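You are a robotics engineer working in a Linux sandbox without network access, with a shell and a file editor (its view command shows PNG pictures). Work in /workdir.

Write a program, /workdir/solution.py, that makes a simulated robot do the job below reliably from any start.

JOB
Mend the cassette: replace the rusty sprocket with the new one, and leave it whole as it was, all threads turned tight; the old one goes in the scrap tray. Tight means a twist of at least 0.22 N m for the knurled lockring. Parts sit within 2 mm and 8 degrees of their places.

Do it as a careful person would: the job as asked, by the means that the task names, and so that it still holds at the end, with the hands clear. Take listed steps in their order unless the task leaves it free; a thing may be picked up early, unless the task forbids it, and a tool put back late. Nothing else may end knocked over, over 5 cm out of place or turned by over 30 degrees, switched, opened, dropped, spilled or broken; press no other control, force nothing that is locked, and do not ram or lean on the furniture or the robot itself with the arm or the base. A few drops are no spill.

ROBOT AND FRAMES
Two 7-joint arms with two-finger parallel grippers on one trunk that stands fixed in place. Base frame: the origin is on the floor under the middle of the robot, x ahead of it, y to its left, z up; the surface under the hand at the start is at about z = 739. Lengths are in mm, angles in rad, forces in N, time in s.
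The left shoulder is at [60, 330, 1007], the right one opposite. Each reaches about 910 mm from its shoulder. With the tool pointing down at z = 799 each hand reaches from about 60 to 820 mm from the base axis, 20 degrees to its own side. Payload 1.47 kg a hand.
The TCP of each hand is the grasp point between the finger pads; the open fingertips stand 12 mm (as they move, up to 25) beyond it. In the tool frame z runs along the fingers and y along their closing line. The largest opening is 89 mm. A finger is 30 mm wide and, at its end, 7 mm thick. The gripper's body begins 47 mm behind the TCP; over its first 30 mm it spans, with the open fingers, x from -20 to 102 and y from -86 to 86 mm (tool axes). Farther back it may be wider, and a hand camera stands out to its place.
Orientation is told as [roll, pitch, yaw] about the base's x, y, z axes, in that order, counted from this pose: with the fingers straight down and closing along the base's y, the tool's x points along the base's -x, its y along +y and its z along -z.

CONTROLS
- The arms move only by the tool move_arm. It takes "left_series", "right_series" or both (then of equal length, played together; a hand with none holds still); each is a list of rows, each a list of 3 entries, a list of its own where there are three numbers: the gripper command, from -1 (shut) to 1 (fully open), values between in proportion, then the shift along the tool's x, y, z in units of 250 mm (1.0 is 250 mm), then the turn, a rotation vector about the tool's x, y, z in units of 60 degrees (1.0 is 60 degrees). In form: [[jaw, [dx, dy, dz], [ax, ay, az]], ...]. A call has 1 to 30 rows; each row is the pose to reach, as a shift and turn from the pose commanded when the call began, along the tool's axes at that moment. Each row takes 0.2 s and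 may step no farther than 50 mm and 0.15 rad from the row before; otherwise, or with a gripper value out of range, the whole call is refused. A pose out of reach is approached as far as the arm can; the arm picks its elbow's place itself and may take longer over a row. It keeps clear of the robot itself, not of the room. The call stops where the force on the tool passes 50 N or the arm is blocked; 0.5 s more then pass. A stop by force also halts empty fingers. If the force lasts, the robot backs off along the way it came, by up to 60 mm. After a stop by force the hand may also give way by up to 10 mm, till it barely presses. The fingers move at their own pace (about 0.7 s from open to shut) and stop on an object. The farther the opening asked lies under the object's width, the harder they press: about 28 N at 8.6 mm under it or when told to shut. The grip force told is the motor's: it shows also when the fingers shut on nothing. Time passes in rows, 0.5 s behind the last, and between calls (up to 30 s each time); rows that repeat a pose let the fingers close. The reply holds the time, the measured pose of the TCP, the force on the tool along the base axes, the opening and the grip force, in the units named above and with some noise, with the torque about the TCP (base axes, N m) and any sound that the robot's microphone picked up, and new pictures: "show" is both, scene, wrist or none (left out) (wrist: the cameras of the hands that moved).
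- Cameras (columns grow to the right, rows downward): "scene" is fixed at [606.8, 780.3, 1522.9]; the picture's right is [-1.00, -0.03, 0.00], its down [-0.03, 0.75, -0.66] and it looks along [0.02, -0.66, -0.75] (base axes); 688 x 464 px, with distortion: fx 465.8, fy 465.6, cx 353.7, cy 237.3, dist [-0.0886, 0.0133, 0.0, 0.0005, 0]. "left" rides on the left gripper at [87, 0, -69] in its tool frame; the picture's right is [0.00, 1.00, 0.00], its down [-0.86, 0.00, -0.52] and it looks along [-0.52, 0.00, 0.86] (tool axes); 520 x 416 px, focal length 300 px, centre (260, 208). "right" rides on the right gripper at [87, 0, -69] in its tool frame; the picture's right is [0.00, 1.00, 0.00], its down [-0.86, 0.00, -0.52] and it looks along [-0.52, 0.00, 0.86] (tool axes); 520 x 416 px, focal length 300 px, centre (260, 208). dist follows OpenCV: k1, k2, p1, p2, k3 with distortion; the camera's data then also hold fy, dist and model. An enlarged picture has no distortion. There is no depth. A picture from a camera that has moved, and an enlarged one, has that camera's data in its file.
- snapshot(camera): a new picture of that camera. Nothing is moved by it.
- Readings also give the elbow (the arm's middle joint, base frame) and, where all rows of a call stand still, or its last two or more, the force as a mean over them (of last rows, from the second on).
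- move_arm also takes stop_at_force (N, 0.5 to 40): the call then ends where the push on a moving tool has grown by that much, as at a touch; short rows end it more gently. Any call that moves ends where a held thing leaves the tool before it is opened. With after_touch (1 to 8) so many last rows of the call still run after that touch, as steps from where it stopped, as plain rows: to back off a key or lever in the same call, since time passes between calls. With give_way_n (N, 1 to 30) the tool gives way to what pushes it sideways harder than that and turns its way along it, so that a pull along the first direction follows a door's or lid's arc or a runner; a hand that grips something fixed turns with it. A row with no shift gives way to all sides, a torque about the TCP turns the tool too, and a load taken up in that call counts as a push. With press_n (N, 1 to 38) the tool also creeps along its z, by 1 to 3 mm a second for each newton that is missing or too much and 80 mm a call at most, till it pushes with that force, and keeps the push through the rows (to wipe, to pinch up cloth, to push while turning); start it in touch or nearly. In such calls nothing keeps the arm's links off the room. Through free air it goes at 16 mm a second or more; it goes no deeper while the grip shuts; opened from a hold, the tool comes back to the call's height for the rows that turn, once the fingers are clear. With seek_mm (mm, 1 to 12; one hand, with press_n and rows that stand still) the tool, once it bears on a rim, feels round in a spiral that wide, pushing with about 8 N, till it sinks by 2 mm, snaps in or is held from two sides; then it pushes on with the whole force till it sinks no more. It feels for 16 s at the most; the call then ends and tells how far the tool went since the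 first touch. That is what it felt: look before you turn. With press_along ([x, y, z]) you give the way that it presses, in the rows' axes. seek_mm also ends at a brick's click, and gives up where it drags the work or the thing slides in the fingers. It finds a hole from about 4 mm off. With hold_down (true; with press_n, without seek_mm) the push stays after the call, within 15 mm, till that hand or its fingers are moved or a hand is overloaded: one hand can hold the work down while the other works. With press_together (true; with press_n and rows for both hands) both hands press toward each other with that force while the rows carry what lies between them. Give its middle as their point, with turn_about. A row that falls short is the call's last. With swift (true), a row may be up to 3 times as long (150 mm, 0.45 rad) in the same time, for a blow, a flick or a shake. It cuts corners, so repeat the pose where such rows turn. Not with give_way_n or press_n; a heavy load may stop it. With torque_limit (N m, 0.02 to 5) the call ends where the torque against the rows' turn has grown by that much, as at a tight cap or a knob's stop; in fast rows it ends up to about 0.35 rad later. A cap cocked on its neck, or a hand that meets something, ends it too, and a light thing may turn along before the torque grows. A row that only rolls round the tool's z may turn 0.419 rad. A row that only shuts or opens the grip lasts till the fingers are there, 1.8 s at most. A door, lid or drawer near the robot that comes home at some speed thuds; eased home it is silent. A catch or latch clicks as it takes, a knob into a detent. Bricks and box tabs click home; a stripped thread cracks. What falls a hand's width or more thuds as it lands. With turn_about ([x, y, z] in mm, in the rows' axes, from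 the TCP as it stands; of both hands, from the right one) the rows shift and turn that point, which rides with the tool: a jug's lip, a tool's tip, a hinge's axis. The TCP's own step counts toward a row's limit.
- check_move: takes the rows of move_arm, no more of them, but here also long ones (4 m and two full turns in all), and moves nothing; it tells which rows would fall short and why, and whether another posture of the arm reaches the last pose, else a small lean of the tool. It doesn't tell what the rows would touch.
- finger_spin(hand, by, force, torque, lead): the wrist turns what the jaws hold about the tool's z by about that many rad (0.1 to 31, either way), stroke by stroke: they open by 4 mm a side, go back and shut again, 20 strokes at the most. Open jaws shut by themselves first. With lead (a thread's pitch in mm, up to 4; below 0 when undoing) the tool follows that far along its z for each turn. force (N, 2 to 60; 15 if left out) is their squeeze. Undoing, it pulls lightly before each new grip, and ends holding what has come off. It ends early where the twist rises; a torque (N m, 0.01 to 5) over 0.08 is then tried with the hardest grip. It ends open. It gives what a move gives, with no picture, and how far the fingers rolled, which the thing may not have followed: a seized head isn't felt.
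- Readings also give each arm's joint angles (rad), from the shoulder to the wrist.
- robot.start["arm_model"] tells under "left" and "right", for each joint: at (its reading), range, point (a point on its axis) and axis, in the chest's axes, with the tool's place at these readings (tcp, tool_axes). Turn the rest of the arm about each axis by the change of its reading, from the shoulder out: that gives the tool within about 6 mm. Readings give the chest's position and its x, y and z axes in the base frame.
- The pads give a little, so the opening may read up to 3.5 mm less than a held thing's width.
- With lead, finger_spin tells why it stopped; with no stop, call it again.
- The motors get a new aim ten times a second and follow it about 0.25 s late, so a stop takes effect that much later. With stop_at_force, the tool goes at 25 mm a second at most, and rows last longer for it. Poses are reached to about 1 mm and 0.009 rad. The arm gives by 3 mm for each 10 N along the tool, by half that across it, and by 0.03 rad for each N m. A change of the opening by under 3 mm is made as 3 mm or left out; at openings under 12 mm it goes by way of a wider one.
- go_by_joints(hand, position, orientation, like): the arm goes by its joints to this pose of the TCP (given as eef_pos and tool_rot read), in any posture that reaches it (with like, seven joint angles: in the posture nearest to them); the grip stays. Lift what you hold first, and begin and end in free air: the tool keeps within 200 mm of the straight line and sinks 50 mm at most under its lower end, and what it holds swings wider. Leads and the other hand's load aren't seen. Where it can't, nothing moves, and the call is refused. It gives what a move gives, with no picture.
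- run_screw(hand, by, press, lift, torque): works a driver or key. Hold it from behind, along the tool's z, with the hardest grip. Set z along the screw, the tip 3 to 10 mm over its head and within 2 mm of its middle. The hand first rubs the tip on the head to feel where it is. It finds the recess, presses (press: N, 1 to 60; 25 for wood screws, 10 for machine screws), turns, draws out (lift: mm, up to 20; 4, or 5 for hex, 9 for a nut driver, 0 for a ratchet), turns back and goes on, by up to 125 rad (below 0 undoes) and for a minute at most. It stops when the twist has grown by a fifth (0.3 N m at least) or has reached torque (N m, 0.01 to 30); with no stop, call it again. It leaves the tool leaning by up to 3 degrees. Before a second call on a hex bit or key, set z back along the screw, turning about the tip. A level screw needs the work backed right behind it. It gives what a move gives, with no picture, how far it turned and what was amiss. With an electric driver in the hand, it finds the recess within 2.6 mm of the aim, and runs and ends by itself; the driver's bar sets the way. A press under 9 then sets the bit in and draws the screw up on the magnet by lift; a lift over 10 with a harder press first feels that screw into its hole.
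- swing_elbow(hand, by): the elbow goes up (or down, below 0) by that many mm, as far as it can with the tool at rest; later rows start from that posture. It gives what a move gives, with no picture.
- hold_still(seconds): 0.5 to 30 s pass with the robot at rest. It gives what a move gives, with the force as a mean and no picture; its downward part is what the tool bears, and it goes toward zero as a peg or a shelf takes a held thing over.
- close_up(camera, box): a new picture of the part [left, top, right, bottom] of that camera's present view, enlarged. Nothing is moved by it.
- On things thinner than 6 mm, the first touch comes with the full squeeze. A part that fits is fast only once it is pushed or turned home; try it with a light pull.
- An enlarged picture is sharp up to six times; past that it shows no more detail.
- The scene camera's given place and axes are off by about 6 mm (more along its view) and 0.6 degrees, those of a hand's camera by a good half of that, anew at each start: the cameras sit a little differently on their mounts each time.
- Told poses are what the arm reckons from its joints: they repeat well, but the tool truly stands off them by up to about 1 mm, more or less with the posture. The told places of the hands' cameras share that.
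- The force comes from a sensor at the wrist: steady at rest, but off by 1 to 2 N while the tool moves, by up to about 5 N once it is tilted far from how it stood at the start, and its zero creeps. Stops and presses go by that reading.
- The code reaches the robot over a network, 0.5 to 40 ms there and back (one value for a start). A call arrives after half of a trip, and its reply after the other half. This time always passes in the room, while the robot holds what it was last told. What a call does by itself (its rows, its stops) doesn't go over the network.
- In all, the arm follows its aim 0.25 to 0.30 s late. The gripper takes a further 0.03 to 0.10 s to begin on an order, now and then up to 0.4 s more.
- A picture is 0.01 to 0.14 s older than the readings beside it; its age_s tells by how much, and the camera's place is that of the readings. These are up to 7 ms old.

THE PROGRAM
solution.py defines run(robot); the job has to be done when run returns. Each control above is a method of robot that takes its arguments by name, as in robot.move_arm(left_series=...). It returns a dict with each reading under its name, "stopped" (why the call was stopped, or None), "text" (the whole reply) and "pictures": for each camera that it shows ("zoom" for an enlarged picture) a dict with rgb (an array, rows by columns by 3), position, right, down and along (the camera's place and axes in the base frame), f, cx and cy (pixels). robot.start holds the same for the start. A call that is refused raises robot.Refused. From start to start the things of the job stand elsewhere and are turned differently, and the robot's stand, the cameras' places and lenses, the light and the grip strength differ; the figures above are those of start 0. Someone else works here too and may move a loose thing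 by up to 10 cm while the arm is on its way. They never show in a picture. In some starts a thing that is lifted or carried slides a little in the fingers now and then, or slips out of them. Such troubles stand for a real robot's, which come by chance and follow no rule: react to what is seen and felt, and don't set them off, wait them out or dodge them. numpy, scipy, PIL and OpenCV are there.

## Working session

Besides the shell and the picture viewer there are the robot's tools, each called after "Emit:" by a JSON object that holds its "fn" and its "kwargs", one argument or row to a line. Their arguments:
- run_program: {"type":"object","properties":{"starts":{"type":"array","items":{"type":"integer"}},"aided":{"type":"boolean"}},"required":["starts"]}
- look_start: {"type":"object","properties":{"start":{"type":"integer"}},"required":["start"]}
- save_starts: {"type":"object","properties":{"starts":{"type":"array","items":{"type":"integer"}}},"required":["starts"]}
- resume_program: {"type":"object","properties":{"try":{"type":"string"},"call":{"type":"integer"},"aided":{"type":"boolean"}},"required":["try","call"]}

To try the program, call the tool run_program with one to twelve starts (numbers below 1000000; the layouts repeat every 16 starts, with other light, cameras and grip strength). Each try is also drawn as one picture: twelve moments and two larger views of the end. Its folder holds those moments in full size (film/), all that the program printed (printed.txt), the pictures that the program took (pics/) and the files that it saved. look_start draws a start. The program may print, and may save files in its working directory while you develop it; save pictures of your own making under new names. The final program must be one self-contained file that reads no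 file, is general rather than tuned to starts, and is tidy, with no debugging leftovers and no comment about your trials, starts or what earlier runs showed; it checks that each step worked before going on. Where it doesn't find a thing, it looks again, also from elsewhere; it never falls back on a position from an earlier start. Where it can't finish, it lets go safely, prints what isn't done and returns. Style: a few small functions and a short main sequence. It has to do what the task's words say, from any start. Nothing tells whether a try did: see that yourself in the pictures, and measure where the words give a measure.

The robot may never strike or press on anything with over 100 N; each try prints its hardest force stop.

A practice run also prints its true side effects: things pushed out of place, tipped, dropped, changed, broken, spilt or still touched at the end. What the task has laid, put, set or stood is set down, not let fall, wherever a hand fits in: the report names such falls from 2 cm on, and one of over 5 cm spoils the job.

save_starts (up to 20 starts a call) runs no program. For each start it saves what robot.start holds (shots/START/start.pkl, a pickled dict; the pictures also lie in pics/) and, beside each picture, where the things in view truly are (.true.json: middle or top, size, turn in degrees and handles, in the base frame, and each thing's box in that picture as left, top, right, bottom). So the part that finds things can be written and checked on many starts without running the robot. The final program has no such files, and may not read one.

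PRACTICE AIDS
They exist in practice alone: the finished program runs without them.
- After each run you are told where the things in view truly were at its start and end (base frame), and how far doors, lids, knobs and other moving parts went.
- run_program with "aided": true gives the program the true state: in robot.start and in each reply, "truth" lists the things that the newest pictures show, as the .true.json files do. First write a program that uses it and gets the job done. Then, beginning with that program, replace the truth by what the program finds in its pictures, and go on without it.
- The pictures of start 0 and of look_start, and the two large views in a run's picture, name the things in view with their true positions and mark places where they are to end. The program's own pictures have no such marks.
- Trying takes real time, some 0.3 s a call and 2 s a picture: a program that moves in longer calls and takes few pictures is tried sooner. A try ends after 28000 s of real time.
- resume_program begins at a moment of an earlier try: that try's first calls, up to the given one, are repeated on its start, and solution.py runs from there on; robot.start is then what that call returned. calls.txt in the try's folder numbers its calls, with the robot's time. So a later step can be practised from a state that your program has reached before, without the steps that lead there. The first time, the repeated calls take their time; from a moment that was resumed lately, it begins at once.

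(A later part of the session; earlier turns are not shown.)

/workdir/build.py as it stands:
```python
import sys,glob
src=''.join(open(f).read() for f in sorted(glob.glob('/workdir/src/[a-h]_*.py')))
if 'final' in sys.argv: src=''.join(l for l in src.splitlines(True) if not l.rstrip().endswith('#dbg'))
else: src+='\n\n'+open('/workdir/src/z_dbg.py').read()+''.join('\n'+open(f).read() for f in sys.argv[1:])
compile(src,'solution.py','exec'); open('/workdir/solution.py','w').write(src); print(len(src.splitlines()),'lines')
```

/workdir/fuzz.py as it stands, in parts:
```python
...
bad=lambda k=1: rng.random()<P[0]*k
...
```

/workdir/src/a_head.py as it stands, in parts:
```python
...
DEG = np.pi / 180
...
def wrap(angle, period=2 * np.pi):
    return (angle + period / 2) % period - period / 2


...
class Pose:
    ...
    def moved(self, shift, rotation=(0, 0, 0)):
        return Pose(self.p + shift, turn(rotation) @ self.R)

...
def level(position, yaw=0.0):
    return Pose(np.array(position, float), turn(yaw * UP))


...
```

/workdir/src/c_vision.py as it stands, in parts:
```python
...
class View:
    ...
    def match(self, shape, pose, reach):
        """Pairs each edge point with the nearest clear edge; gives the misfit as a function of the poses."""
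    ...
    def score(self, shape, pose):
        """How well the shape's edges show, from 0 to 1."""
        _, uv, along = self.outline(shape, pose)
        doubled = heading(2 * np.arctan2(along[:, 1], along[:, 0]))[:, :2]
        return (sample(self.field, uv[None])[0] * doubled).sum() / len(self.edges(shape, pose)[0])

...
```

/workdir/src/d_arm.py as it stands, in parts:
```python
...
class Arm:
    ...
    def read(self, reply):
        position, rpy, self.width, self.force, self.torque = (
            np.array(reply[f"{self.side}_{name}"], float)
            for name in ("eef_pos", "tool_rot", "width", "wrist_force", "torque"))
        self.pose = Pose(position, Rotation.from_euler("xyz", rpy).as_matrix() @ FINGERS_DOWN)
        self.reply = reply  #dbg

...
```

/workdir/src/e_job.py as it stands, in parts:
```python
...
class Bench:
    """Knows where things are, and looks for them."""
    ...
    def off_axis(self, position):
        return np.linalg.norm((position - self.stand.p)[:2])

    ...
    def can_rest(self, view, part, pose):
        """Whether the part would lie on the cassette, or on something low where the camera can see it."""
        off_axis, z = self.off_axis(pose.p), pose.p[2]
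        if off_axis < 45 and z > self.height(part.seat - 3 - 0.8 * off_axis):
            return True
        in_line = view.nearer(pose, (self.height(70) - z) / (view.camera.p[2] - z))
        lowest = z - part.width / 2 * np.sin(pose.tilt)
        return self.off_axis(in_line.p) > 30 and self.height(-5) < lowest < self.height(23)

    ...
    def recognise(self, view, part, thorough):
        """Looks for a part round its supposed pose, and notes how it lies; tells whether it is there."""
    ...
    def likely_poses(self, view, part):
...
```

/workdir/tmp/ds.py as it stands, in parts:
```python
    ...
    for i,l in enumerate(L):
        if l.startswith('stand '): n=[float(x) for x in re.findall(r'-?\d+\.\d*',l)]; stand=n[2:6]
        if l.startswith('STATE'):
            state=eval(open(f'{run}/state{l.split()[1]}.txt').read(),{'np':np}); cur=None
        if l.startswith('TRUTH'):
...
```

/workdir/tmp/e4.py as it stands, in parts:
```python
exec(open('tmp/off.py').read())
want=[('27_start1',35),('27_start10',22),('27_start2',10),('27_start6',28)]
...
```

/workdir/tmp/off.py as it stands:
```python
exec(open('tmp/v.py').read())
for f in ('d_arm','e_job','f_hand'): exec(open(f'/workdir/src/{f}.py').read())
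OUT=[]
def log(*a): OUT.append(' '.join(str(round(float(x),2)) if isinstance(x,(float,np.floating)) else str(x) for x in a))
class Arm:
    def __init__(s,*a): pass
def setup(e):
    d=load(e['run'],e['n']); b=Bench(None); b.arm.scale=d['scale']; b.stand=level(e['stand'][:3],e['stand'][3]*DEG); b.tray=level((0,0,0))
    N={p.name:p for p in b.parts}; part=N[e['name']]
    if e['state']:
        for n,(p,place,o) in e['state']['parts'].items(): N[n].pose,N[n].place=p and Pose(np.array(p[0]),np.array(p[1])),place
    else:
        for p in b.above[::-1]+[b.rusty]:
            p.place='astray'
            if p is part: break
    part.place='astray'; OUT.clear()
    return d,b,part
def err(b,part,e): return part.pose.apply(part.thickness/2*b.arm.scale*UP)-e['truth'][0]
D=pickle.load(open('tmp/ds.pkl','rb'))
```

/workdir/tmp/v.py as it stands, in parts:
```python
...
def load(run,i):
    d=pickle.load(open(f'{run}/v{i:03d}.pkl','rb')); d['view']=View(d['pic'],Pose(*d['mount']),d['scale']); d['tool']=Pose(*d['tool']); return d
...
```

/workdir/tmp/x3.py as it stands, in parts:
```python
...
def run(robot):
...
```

```bash
cd /workdir && python3 -c "
import pickle
R=pickle.load(open('tmp/e3.pkl','rb'))
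for r in sorted(R):
    if ('lockr' in r[1] or 'upper' in r[1] or 'lower' in r[1]): print(r[0],r[1].split('chroma')[0])
"; grep -h '^sight' runs/026_*/log.txt | awk '{n=$2; for(i=3;i<=NF;i++) if($i ~ /^0\./){print n,$i; break}}' | sort | awk '{a[$1]=a[$1]" "$2} END{for(k in a) print k, substr(a[k],1,60)}'
```

```text
BAD 27_start5     11 lockr tilt 180/8 err [-4. -2.  6.] [0.65 0.68] r=88 z=6 
FALSE 27_start2     15 lockr tilt 180/39 err [46. -4. 61.] [0.54 0.43] r=8 z=79 
MISS 25_start5     10 lockr tilt 89/0 err [ 5. -4. -3.] [0.26 0.23] r=846 z=9 
MISS 27_start2     24 lockr tilt 180/0 err [ 16. -12.  54.] [0. 0.] r=34 z=71 
good 25_start1     10 lockr tilt 152/28 err [-1.  1.  2.] [0.76 0.77] r=77 z=11 
good 25_start1     16 upper tilt 155/28 err [-0.  0. -1.] [0.9] r=100 z=7 
good 25_start11    10 lockr tilt 0/0 err [-1. -0.  2.] [0.74 0.41] r=125 z=2 
good 25_start13    10 lockr tilt 0/0 err [-0. -0. -0.] [0.59 0.29] r=1 z=91 
good 25_start13    12 lockr tilt 0/0 err [-1. -0. -0.] [0.54 0.3 ] r=0 z=91 
good 25_start2     10 lockr tilt 0/3 err [-0.  1.  2.] [0.76 0.55] r=122 z=2 
good 25_start6     10 lockr tilt 0/0 err [-1. -0.  2.] [0.74 0.41] r=126 z=2 
good 25_start6     16 upper tilt 180/0 err [-0. -0.  0.] [0.97] r=100 z=0 
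good 25_start7     10 lockr tilt 11/10 err [-0. -1.  2.] [0.57 0.26] r=11 z=97 
good 25_start7     12 lockr tilt 11/10 err [-0. -1.  1.] [0.56 0.24] r=11 z=97 
good 25_start8     10 lockr tilt 0/0 err [ 0.  0. -0.] [0.56 0.34] r=0 z=89 
good 25_start8     12 lockr tilt 0/0 err [ 0.  0. -0.] [0.55 0.33] r=0 z=89 
good 25_start9     10 lockr tilt 0/0 err [ 0. -0.  0.] [0.58 0.27] r=0 z=93 
good 25_start9     12 lockr tilt 0/0 err [-0. -0.  0.] [0.56 0.28] r=1 z=93 
good 27_start10    11 lockr tilt 0/0 err [-1.  0.  0.] [0.56 0.31] r=1 z=92 
good 27_start10    20 upper tilt 0/0 err [0. 1. 0.] [0.99] r=90 z=0 
good 27_start10    21 upper tilt 0/0 err [0. 0. 1.] [0.98] r=90 z=1 
good 27_start10    25 upper tilt 0/0 err [-0.  1.  0.] [0.98] r=155 z=0 
good 27_start14    11 lockr tilt 0/0 err [-1. -0.  2.] [0.69 0.36] r=153 z=2 
good 27_start14    41 lower tilt 148/31 err [0. 0. 0.] [0.91] r=84 z=9 
good 27_start2     25 lockr tilt 180/0 err [-0.  1.  1.] [0.66 0.78] r=51 z=18 
good 27_start2     26 lockr tilt 180/0 err [-0.  1.  1.] [0.74 0.76] r=51 z=18 
good 27_start2     28 lockr tilt 180/0 err [-0.  0.  1.] [0.69 0.73] r=51 z=17 
good 27_start2     29 lockr tilt 180/0 err [-0.  0.  1.] [0.69 0.74] r=51 z=18 
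good 27_start2     30 lockr tilt 180/0 err [-0.  1.  1.] [0.74 0.76] r=51 z=18 
good 27_start2     32 lockr tilt 180/0 err [-0.  1.  1.] [0.74 0.78] r=51 z=18 
good 27_start2     34 lockr tilt 180/0 err [-0.  0.  1.] [0.76 0.77] r=51 z=18 
good 27_start2     36 lockr tilt 180/0 err [-0.  1.  1.] [0.76 0.79] r=51 z=18 
good 27_start4     23 upper tilt 180/0 err [ 1.  0. -0.] [0.92] r=113 z=-1 
good 27_start4     24 upper tilt 180/0 err [1. 0. 0.] [0.94] r=113 z=-1 
good 27_start5     12 lockr tilt 180/0 err [-1. -0.  1.] [0.71 0.71] r=84 z=1 
good 27_start5     14 lockr tilt 180/0 err [-0. -0.  1.] [0.72 0.71] r=84 z=1 
good 27_start5     17 lockr tilt 0/0 err [-0. -1.  2.] [0.73 0.38] r=266 z=2 
good 27_start6     11 lockr tilt 0/0 err [ 0. -1.  1.] [0.56 0.29] r=1 z=89 
good 27_start7     26 upper tilt 0/0 err [-0.  0.  1.] [0.74] r=0 z=89 
none 27_start1     36 lower tilt 180/0 err [-66.  17.  -8.] [0.12] r=123 z=9 
none 27_start1     38 lower tilt 180/0 err [ 94. -22. -15.] [0.29] r=42 z=2 
none 27_start1     39 lower tilt 180/0 err [ 46. 156. -15.] [0.] r=170 z=2 
none 27_start1     41 lower tilt 180/0 err [ 42. 161. -20.] [0.] r=175 z=-2 
none 27_start1     43 lower tilt 180/0 err [ 43. 161. -22.] [0.] r=175 z=-4 
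none 27_start1     45 lower tilt 180/0 err [ 43. 161. -22.] [0.] r=175 z=-5 
none 27_start1     47 lower tilt 180/0 err [154. 311. -15.] [0.] r=340 z=2 
none 27_start1     50 lower tilt 180/0 err [ 65. -19.  -2.] [0.19] r=13 z=16 
none 27_start1     51 lower tilt 180/0 err [-100.  -25.   -2.] [0.] r=153 z=16 
none 27_start1     56 lower tilt 180/0 err [-94. -43. -38.] [0.] r=149 z=-21 
none 27_start1     57 lower tilt 180/0 err [-95. -30. -52.] [0.] r=148 z=-34 
none 27_start1     59 lower tilt 180/0 err [-93. -32. -54.] [0.] r=147 z=-37 
none 27_start1     60 lower tilt 180/0 err [-88. -29. -65.] [0.] r=142 z=-47 
none 27_start1     62 lower tilt 180/0 err [-86. -27. -72.] [0.] r=140 z=-54 
none 27_start10    23 upper tilt 0/0 err [ 32. -82.   4.] [0.17] r=91 z=4 
none 27_start14    39 lower tilt 148/0 err [-39. -42.  -0.] [0.09] r=142 z=8 
none 27_start2     11 lockr tilt 180/0 err [-83.  20.  -8.] [0.06 0.07] r=137 z=8 
none 27_start2     13 lockr tilt 180/0 err [51. -7. 72.] [0.44 0.46] r=1 z=89 
new  0.14 0.17 0.18 0.19 0.19 0.29 0.55 0.58 0.6 0.6 0.6 0.61 0.
lower  0.07 0.08 0.12 0.18 0.18 0.18 0.18 0.18 0.19 0.19 0.19 0.19
upper  0.93 0.94 0.94 0.95 0.95 0.95 0.95 0.95 0.96 0.96 0.96 0.97
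lockring  0.08 0.08 0.08 0.09 0.09 0.09 0.09 0.1 0.1 0.1 0.12 0.18 0.
12  0.64 0.67 0.71 0.72 0.76 0.76 0.76 0.78 0.78 0.78 0.78 0.79
13  0.72 0.74 0.77 0.77 0.8 0.8 0.8 0.8 0.81 0.82
```

```bash
cd /workdir && sed -i 's/part.seat - 3 - 0.8 \* off_axis/part.seat - 3 - 0.5 * off_axis/' src/e_job.py && grep -v '^      t=' runs/026_start100/log.txt | sed -n 1,48p | cut -c1-170
```

```text
   picture 1
   picture 2
find_stand 0.92 [0.34 0.47 0.59] [635.87 170.32 713.32] -80.73
   picture 3
spot -46.0 -10.0 99.94
   felt 732.05 [-0.6  0.4  2.8]
   picture 4
stand 0.54 0.55 [641.87 167.22 720.53] -80.67
   picture 5
stand 0.57 0.56 [629.18 171.72 720.71] -80.72
   picture 6
stand 0.55 0.58 [632.19 158.96 721.13] -80.71
   picture 7
stand 0.54 0.55 [634.51 173.85 720.6 ] -80.74
calibrated [-0.07 -7.75  0.07  0.33 -3.04 -1.47 -0.12 -0.09 -0.05] 0.3 95.25
   felt 820.67 [0.8 1.  2.4]
calibrated [-0.    0.    0.    0.33 -3.11 -1.07 -0.13 -0.09 -0.05] 0.3 95.09
   picture 8
scan 0.32 [634.4  167.56 747.26] 0.0
   contrast 0.66
   picture 9
sight new sprocket 0.19 [615.03 163.66 754.73] [-19.36  -3.89   7.47] -9.34 15.54
scan 0.17 [564.45 313.56 733.95] 0.0
   picture 10
scan 0.17 [629.56 187.69 747.26] 0.0
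   picture 11
scan 0.24 [815.01 296.29 733.95] 0.0
   picture 12
scan 0.13 [ 580.29 -129.61  733.95] 0.0
   picture 13
scan 0.56 [536.13 494.82 747.26] 0.0
   contrast 0.25
   picture 14
sight new sprocket 0.65 [537.34 495.01 748.34] [1.21 0.19 1.08] -4.87 0.6
   mark [0.01 1.77] 13
   contrast 0.34
   picture 15
rectangle 0.85 None
   picture 16
rectangle 0.85 None
   picture 17
rectangle 0.85 None
   picture 18
rectangle 0.99 [627.26 -44.36 760.05]
STATE 1 lockring hub -> parked t=116.1
   picture 19
spot -46.0 -10.0 103.18
   picture 20
```

```bash
cd /workdir && cat > tmp/e6.py <<'EOF'
exec(open('tmp/off.py').read())
cv2.setNumThreads(1)
def job(run):
    out=[]; state=None; stand=None; table=None; L=open(run+'/log.txt').read().split('\n'); pic=0; done=set()
    for i,l in enumerate(L):
        k=[float(x) for x in re.findall(r'-?\d+\.\d*',l)]
        if l.startswith('   felt') and table is None: table=k[0]
        if l.startswith('stand '): stand=[k[2],k[3],table,k[5]]
        if l.startswith('STATE'): state=eval(open(f'{run}/state{l.split()[1]}.txt').read(),{'np':np})
        if l.startswith('   picture'): pic=int(l.split()[1])
        if l.startswith('sight') or (l.startswith('scan') and not state and pic not in done):
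            done.add(pic)
            d=load(run,pic); b=Bench(None); b.arm.scale=d['scale']; b.stand=level(stand[:3],stand[3]*DEG); b.tray=level((0,0,0)); N={p.name:p for p in b.parts}
            if state:
                for n,v in state['parts'].items():
                    p=v[0]; N[n].pose,N[n].place=p and Pose(np.array(p[0]),np.array(p[1])),v[1]
            OUT.clear()
            if l.startswith('scan'):
                res=[f"{float(OUT[-1].split()[1]):.2f}(r{b.off_axis(p.p):.0f})" for p in islice(b.likely_poses(d['view'],b.new),3)]
                out.append(f"scan{k[0]:.2f}:{''.join(res)}"); continue
            part=N[re.match(r'sight ([a-z0-9 ]+?) [01]\.',l).group(1)]; part.pose=level(np.subtract(k[1:4],k[4:7]),k[7]*DEG+.05)
            ok=b.recognise(d['view'],part,False); mode='q'
            if not ok and k[0]>.4: ok=b.recognise(d['view'],part,True); mode='T'
            sc=re.findall(r'-?\d+\.\d*',[o for o in OUT if o.startswith('sight')][-1])[0]
            if k[0]>.4 or ok:
                dp=part.pose.p-k[1:4]; dy=wrap(part.pose.yaw-k[7]*DEG)/DEG*bool(part.teeth)
                out.append(f"{part.name[:3]}{mode}{sc}{'' if ok else ' FAIL'}{' OVER' if part.overturned else ''}"+(f' d={dp.round(1)} {dy:.1f}' if np.linalg.norm(dp)>1 or abs(dy)>1 else ''))
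    return run[9:]+' '+' | '.join(out)
from multiprocessing import Pool
for r in Pool(2).imap(job,sorted(glob.glob('runs/026_start*'))): print(r,flush=True)
EOF
time python3 tmp/e6.py
```

```text
start100 scan0.32: | scan0.17: | scan0.24: | scan0.13: | scan0.56:0.56(r336) | newq0.66 d=[ 0. -0.  0.] -25.7 | locq0.7 | uppq0.97 | newq0.69 | lowq0.97 | 13 q0.8 | uppq0.97 | 12 q0.78 | locq0.69
start101 scan0.29: | scan0.19: | scan0.14: | scan0.31:0.33(r342) | newq0.64 d=[0. 0. 0.] -25.7 | locq0.65 | uppq0.96 | newq0.73 | lowq0.97 | 13 q0.8 | uppq0.96 | 12 q0.76 | 12 q0.85 | locq0.66 | 12 q0.76 | locq0.65
start102 scan0.28: | scan0.19: | scan0.31:0.31(r335) | newT0.61 d=[-0.  0. -0.] -25.7 | newq0.67 | locq0.65 | uppq0.95 | newq0.67 | lowq0.95 | 13 q0.72 | uppq0.95 | 12 q0.71 | locq0.66
start103 scan0.29: | scan0.21: | scan0.14: | scan0.46:0.46(r340) | newq0.71 d=[-0. -0.  0.] -51.4 | locq0.69 | uppq0.98 | newq0.73 | lowq0.98 | 13 q0.8 | uppq0.98 | 12 q0.82 | locq0.67
start105 scan0.28: | scan0.23: | scan0.18: | scan0.28: | scan0.17: | scan0.14: | scan0.15: | scan0.43:0.43(r339) | newq0.62 d=[ 0. -0.  0.] -25.7 | locq0.68 | uppq0.95 | newq0.71 | lowq0.96 | 13 q0.74 | uppq0.94 | 12 q0.72 | 12 T0.58 | 12 q0.8 | 12 q0.8 | 12 q0.8 | 12 q0.81 | 12 q0.81 | 12 q0.8 | 12 q0.81 d=[ 0.  0. -0.] -120.0 | 12 q0.8 | 12 q0.79 | 12 q0.64 d=[-0.2 -0.1  0.6] 90.0 | 12 q0.81
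start106 scan0.30: | scan0.19: | scan0.38:0.39(r344) | newT0.59 d=[0. 0. 0.] -25.7 | newq0.66 | locq0.65 | uppq0.96 | newq0.66 | lowq0.95 | 13 q0.77 | uppq0.96 | 12 q0.76 | locq0.67
start107 scan0.33: | scan0.22: | scan0.13: | scan0.53:0.55(r333) | newq0.67 d=[ 0.  -0.   0.1] -51.4 | locq0.68 | uppq0.97 | newq0.73 | lowq0.97 | 13 q0.8 | uppq0.97 | 12 q0.78 | locq0.66
start108 scan0.32: | scan0.21: | scan0.43:0.43(r337) | newq0.68 d=[ 0. -0.  0.] -25.7 | locq0.7 | uppq0.98 | newq0.69 | lowq0.98 | 13 q0.81 | uppq0.98 | 12 q0.78 | locq0.67
start109 scan0.28: | scan0.19: | scan0.13: | scan0.36:0.36(r343) | newq0.63 d=[ 0.  -0.   0.1] -25.7 | locT0.68 | locq0.63 | uppq0.95 | newq0.69 | newq0.61 d=[-0.1  0.1 -0.2] -25.7 | lowq0.95 | 13 q0.77 | uppq0.94 | 12 q0.78 | locq0.61
start110 scan0.32: | scan0.22: | scan0.17: | scan0.43:0.44(r338) | newT0.67 d=[ 0. -0.  0.] -51.5 | newq0.71 | locq0.64 | uppq0.94 | newq0.71 | lowq0.93 | lowq0.94 | lowq0.94 | lowq0.91 | lowq0.91 | lowq0.92 | lowT0.0 FAIL d=[ 2.  -1.7 -4.7] 0.0 | lowq0.93 d=[-3.2  5.  13. ] 0.0 | lowq0.91 | lowq0.91 | lowT0.0 FAIL d=[-0.9 -0.7 -3.8] 0.0 | lowT0.48 d=[-0.2  1.3 -2.2] 0.0 | lowq0.93 | lowq0.92 | lowq0.92 | lowq0.92 | lowT0.45 FAIL d=[ 1.9 -5.   7.3] 0.0 | lowq0.93 | lowq0.93 | lowq0.92 | lowq0.91 | lowT0.0 FAIL d=[ 2.3 -5.1  9.2] 0.0 | lowq0.93 | lowq0.92 | lowq0.92 d=[-0.3  0.3  1. ] 0.0 | lowq0.91 | lowq0.92 | lowq0.92 | lowT0.45 FAIL d=[ 2.5 -7.9  6.7] 0.0 | lowq0.93 | lowq0.92 | lowT0.0 FAIL d=[ 2.7 -2.2 -4.3] 0.0 | lowq0.91 d=[ 1.  -1.6 -3.3] 0.0 | lowq0.91 | lowq0.92 | lowT0.46 FAIL d=[ 2.6 -8.   6.5] 0.0 | lowq0.94 d=[-0.9  0.5  2.7] 0.0 | lowq0.91 | lowT0.0 FAIL d=[ 1.5 -2.  -3.7] 0.0 | lowq0.93 d=[-0.3 -0.   1.5] 0.0 | lowq0.92 d=[-0.4  0.1  1.7] 0.0 | lowq0.91 | lowq0.91 d=[ 1.  -1.4 -2.9] 0.0 | lowq0.91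 | lowq0.91 | lowT0.0 FAIL d=[-2.7 -0.6 -5.9] 0.0 | lowq0.92 | lowq0.91 | lowq0.91 d=[-3.1  4.8 11.6] 0.0 | lowq0.92 | lowq0.91 | lowT0.0 FAIL d=[-2.3 -1.1 -4. ] 0.0 | lowT0.48 d=[-0.1  0.7 -1.3] 0.0 | lowq0.92 d=[-0.4  0.1  1.8] 0.0 | lowq0.9 | lowq0.91 d=[ 0.7 -1.2 -2.2] 0.0 | lowq0.91 | lowq0.91 | lowq0.92 d=[-1.5  1.6  4.9] 0.0 | lowq0.91 | lowq0.91 d=[-0.8  0.4  1.9] 0.0 | lowq0.92 | lowq0.93 | lowT0.0 FAIL d=[-1.8 -0.7 -4.8] 0.0 | lowT0.44 FAIL d=[ 2.  -4.8  6.5] 0.0 | lowq0.92 d=[-4.5  7.9 17.4] 0.0 | lowq0.92 | lowT0.43 FAIL d=[-2.  -2.3  7.1] 0.0 | lowq0.91 d=[ 0.9 -1.4 -2.9] 0.0 | lowq0.92 d=[ 0.8 -0.6 -2.5] 0.0 | lowq0.9 | lowT0.0 FAIL d=[-1.5  0.6 -4.9] 0.0 | lowq0.91 d=[-3.6  7.4 15.3] 0.0 | lowq0.91 | lowq0.91 d=[ 0.9 -1.3 -2.6] 0.0 | lowq0.9 | lowq0.91 | lowT0.0 FAIL d=[ 3.1 -5.1 10.1] 0.0 | lowT0.44 FAIL d=[ 2.3 -4.8  6.9] 0.0 | lowq0.9 d=[-4.5  8.2 17.9] 0.0 | lowq0.91 | lowq0.91 d=[-4.2  2.3 10.4] 0.0 | lowq0.9 | lowq0.9 | lowT0.0 FAIL d=[-1.9  0.2 -5. ] 0.0
start111 scan0.33: | scan0.19: | scan0.31:0.31(r342) | newT0.7 d=[-0.1  0.3 -0.5] -25.7 | newq0.77 | locq0.71 | uppq0.98 | newq0.77 | lowq0.98 | 13 q0.82 | uppq0.98 | 12 q0.8 | locq0.7
real	2m19.059s
user	3m37.422s
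sys	0m0.528s
```

```bash
cd /workdir && python3 build.py && python3 -m pyflakes solution.py 2>/dev/null; cp -r src src_bak3; timeout 250 python3 fuzz.py 2>&1 | tail -8
```

```text
1241 lines
Traceback (most recent call last):
  File "/workdir/fuzz.py", line 71, in <module>
    for i in range(int(sys.argv[1])):
                       ~~~~~~~~^^^
IndexError: list index out of range
```

```bash
cd /workdir && cat fuzz.py; timeout 250 python3 fuzz.py 10 2>&1 | tail -12 | cut -c1-250
```

```text
"""Runs solution.py against a crude random mock, to catch plain Python errors and refused rows."""
import re, sys, os, io, contextlib, numpy as np, collections, trace
from scipy.spatial.transform import Rotation as Ro
os.makedirs('/tmp/fz', exist_ok=True); os.chdir('/tmp/fz')
src=open('/workdir/solution.py').read(); G={'__name__':'__main__'}; exec(compile(src,'/workdir/solution.py','exec'),G)
G['keep']=lambda *a:None; G['save_state']=lambda *a:None
Pose,V=G['Pose'],G['View']; rng=np.random.default_rng(0); P=[0]
bad=lambda k=1: rng.random()<P[0]*k
V.search=lambda s,shape,g,r,t=(0,):(0.1 if bad(3) else .7-1e-5*abs(g.p[2]-739), g.moved(rng.normal(0,.3,3)*(30 if bad() else 1)*(1,1,0)))
V.refine=lambda s,shape,p,rise=0,tilt=0:p
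V.score=lambda s,shape,p:.1 if bad() else (.3 if len(shape)==2 and shape[0].inner[0]>17 and not bad(8) else .7)
V.match=lambda s,*a:(lambda at,camera=None,growth=1:np.zeros(3))
V.locate=lambda s,shape,g,t:(s.score(shape,g),g.moved(0,(0,.4*bad(),0)))
V.colours=lambda s,p,r,a=np.zeros(48),z=0:rng.random((len(a),3))*(0 if bad(5) else 3)+r*np.array([1,0,0])
V.flatten=lambda s,pl,h,c:(np.zeros((2*h+1,2*h+1,3),np.float32),np.ones((2*h+1,2*h+1),bool))
G['find_rectangle']=lambda v,z,c:None if bad(5) else G['level']((650,-60,z))
class Robot:
    class Refused(Exception): pass
    def __init__(s):
        s.p={'left':G['downward']((400,250,1050),0),'right':G['downward']((400,-150,1050),0)}; s.w={'left':89,'right':89}; s.t=0; s.tz=0; s.start=s.reply()
    def reply(s,stop=None):
        s.t+=1; r=dict(time=s.t,stopped=stop,text='',truth=[])
        for k,p in s.p.items():
            r.update({k+'_eef_pos':list(p.p),k+'_tool_rot':list(Ro.from_matrix(p.R@G['FINGERS_DOWN']).as_euler('xyz')),k+'_width':s.w[k],k+'_wrist_force':[0,0,-3*bad(5)],k+'_torque':[0,0,s.tz],k+'_joint angles':[0]*7})
        s.tz=(s.tz+.1)%1
        return r
    def hold_still(s,seconds): return s.reply()
    def part(s):
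        f=sys._getframe()
        while f:
            for n in ('part','ring'):
                if isinstance(f.f_locals.get(n),G['Part']): return f.f_locals[n]
            f=f.f_back
    def move_arm(s,left_series=None,right_series=None,**o):
        k='left' if left_series else 'right'; rows=left_series or right_series; assert 1<=len(rows)<=30,len(rows)
        import json; json.dumps([rows,o])
        a=np.zeros(3); b=np.zeros(3)
        for j,d,r in rows:
            d=np.array(d)*250; r=np.array(r)*np.pi/3; assert -1<=j<=1
            assert np.linalg.norm(d-a)<=50 and np.linalg.norm(r-b)<=(.419 if not np.any(d-a) and not np.any(r[:2]) else .15),(d-a,r-b); a,b=d,r
        stop=None; names=[]; f=sys._getframe()
        while f: names.append(f.f_code.co_name); f=f.f_back
        goal=s.p[k]@Pose(a,G['turn'](b))
        if 'stop_at_force' in o and goal.p[2]<s.p[k].p[2]:
            part=s.part(); floor=739+G['tip_length'](max(s.w[k],1))
            if 'feel_height' in names and s.p[k].p[2]>830: floor+=part.seat+part.thickness+1.5 if part else 93.2
            if 'scrap' in names: floor+=4
            if 'grasp' in names and not part.teeth: floor+=part.pose.p[2]-739-.7
            if goal.p[2]<floor: goal.p[2]=floor+1.2; stop='force'
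        if 'stop_at_force' in o and (bad() or 'unscrew' in names and rng.random()<.5): stop='force'; goal=s.p[k]
        if o.get('torque_limit',1)<.14 and rng.random()<.3: stop='torque'
        s.p[k]=goal
        if j>-1: s.w[k]=(j+1)*44.5
        elif s.w[k]>0: s.w[k]=s.part().width
        if j==-1 and s.w[k]>0 and bad(.3): s.w[k]=0; stop='the held thing left the tool'
        if bad(.02): stop='passed its limit'
        return s.reply(stop)
    def go_by_joints(s,hand,position,orientation,like):
        if bad(): raise s.Refused('no')
        s.p[hand]=Pose(np.array(position),Ro.from_euler('xyz',orientation).as_matrix()@G['FINGERS_DOWN']); return s.reply()
    def snapshot(s,camera,name=None):
        c=s.p['left']@G['HAND_CAMERA']; r=s.reply(); im=rng.integers(0,20,(26,32,3))+np.array([200,30,30])
        r['pictures']={name or camera:dict(rgb=im,position=c.p,right=c.R[:,0],down=c.R[:,1],along=c.R[:,2],f=18,cx=16,cy=13)}; return r
    def close_up(s,camera,box): assert 0<=box[0]<box[2]<=520 and 0<=box[1]<box[3]<=416,box; return s.snapshot(camera,'zoom')
hit=set()
def mon(code,line):
    if code.co_filename=='/workdir/solution.py': hit.add(line)
    return sys.monitoring.DISABLE
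M=sys.monitoring; M.use_tool_id(1,'c'); M.register_callback(1,M.events.LINE,mon); M.set_events(1,M.events.LINE)
C=collections.Counter()
for i in range(int(sys.argv[1])):
    P[0]=(0,.01,.03,.06)[i%4]; out=io.StringIO()
    with contextlib.redirect_stdout(out):
        try: G['run'](Robot())
        except G['Trouble'] as t: print('UNCAUGHT',t)
    C[(out.getvalue().strip().split('\n') or [''])[-1][:90]]+=1
for k,v in C.items(): print(v,k)
L=src.split('\n'); a=next(i for i,l in enumerate(L) if l.startswith('class Arm'))
print('not run:',[ (i+1,L[i].strip()[:40]) for i in range(a,len(L)) if i+1 not in hit and L[i].startswith('    ') and L[i].strip() and not L[i].strip().startswith(('"""','#','else','raise Trouble','def ','@')) and not re.match(r'    \w+: ',L[i]) and 'dbg' not in L[i]][:25])
/workdir/solution.py:327: RuntimeWarning: overflow encountered in multiply
  room = cell * cv2.distanceTransform(np.uint8(covered & ~rough), cv2.DIST_L2, 5)
10 Not done; out of place: rusty sprocket, new sprocket.
not run: [(414, 'self.aim.p[2] = self.pose.p[2] - self.fo'), (447, 'return self.opening == 0 and self.width '), (453, 'return self.move(self.aim @ level(distan'), (457, 'shares = np.linspace(0, 0.5, int(abs(ang'), (458, 'return all(self.follow([(0 * 
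```

```bash
cd /workdir && python3 - <<'EOF'
s=open('fuzz.py').read()
s=s.replace("V.locate=lambda s,shape,g,t:(s.score(shape,g),g.moved(0,(0,.4*bad(),0)))","""V.locate=lambda s,shape,g,t,th:[(s.score(shape,g),g.moved(0,(0,.4*bad(),0)))]
_cr=G['Bench'].credible; G['Bench'].credible=lambda *a:(_cr(*a),not bad())[1]""")
s=s.replace("C[(out.getvalue().strip().split('\\n') or [''])[-1][:90]]+=1","C[' / '.join(out.getvalue().strip().split('\\n')[-2:])[:130] if 'Not done' in out.getvalue() else 'done']+=1\n    if i==0: print(out.getvalue()[:600])")
open('fuzz.py','w').write(s)
EOF
timeout 500 python3 fuzz.py 12 2>&1 | tail -22 | cut -c1-450
```

```text
/workdir/solution.py:327: RuntimeWarning: overflow encountered in multiply
  room = cell * cv2.distanceTransform(np.uint8(covered & ~rough), cv2.DIST_L2, 5)
/workdir/solution.py:408: UserWarning: Gimbal lock detected. Setting third angle to zero since it is not possible to uniquely determine all angles.
  reply = self.robot.move_arm(**{f"{self.side}_series": rows}, **options)
/workdir/solution.py:403: UserWarning: Gimbal lock detected. Setting third angle to zero since it is not possible to uniquely determine all angles.
  self.read(self.robot.hold_still(seconds=seconds))
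The cassette is mended and tight.

9 done
1 Stopped: the fingers met nothing where a surface should be. / Not done; out of place: rusty sprocket, new sprocket.
1 Stopped: the lockring does not get to its place. / Not done; out of place: lockring.
1 Stopped: the cassette is not as high as it looks. / Not done; out of place: rusty sprocket, new sprocket.
not run: [(442, 'except self.robot.Refused as refusal:'), (443, 'print("No change of posture:", refusal)'), (589, 'arm.unfold(above)'), (592, 'arm.aim = arm.pose'), (623, 'continue'), (719, 'return True'), (769, 'return'), (783, 'return "peg"'), (797, 'part.pose, part.place = last, "astray"'), (909, 'arm = bench.arm'), (910, 'upright, unloaded = arm.aim, arm.force[2'), (911, 'for side, press in ((1, 6), (-1, 6), (1,'), (912, 'shoulder = level(ben
```

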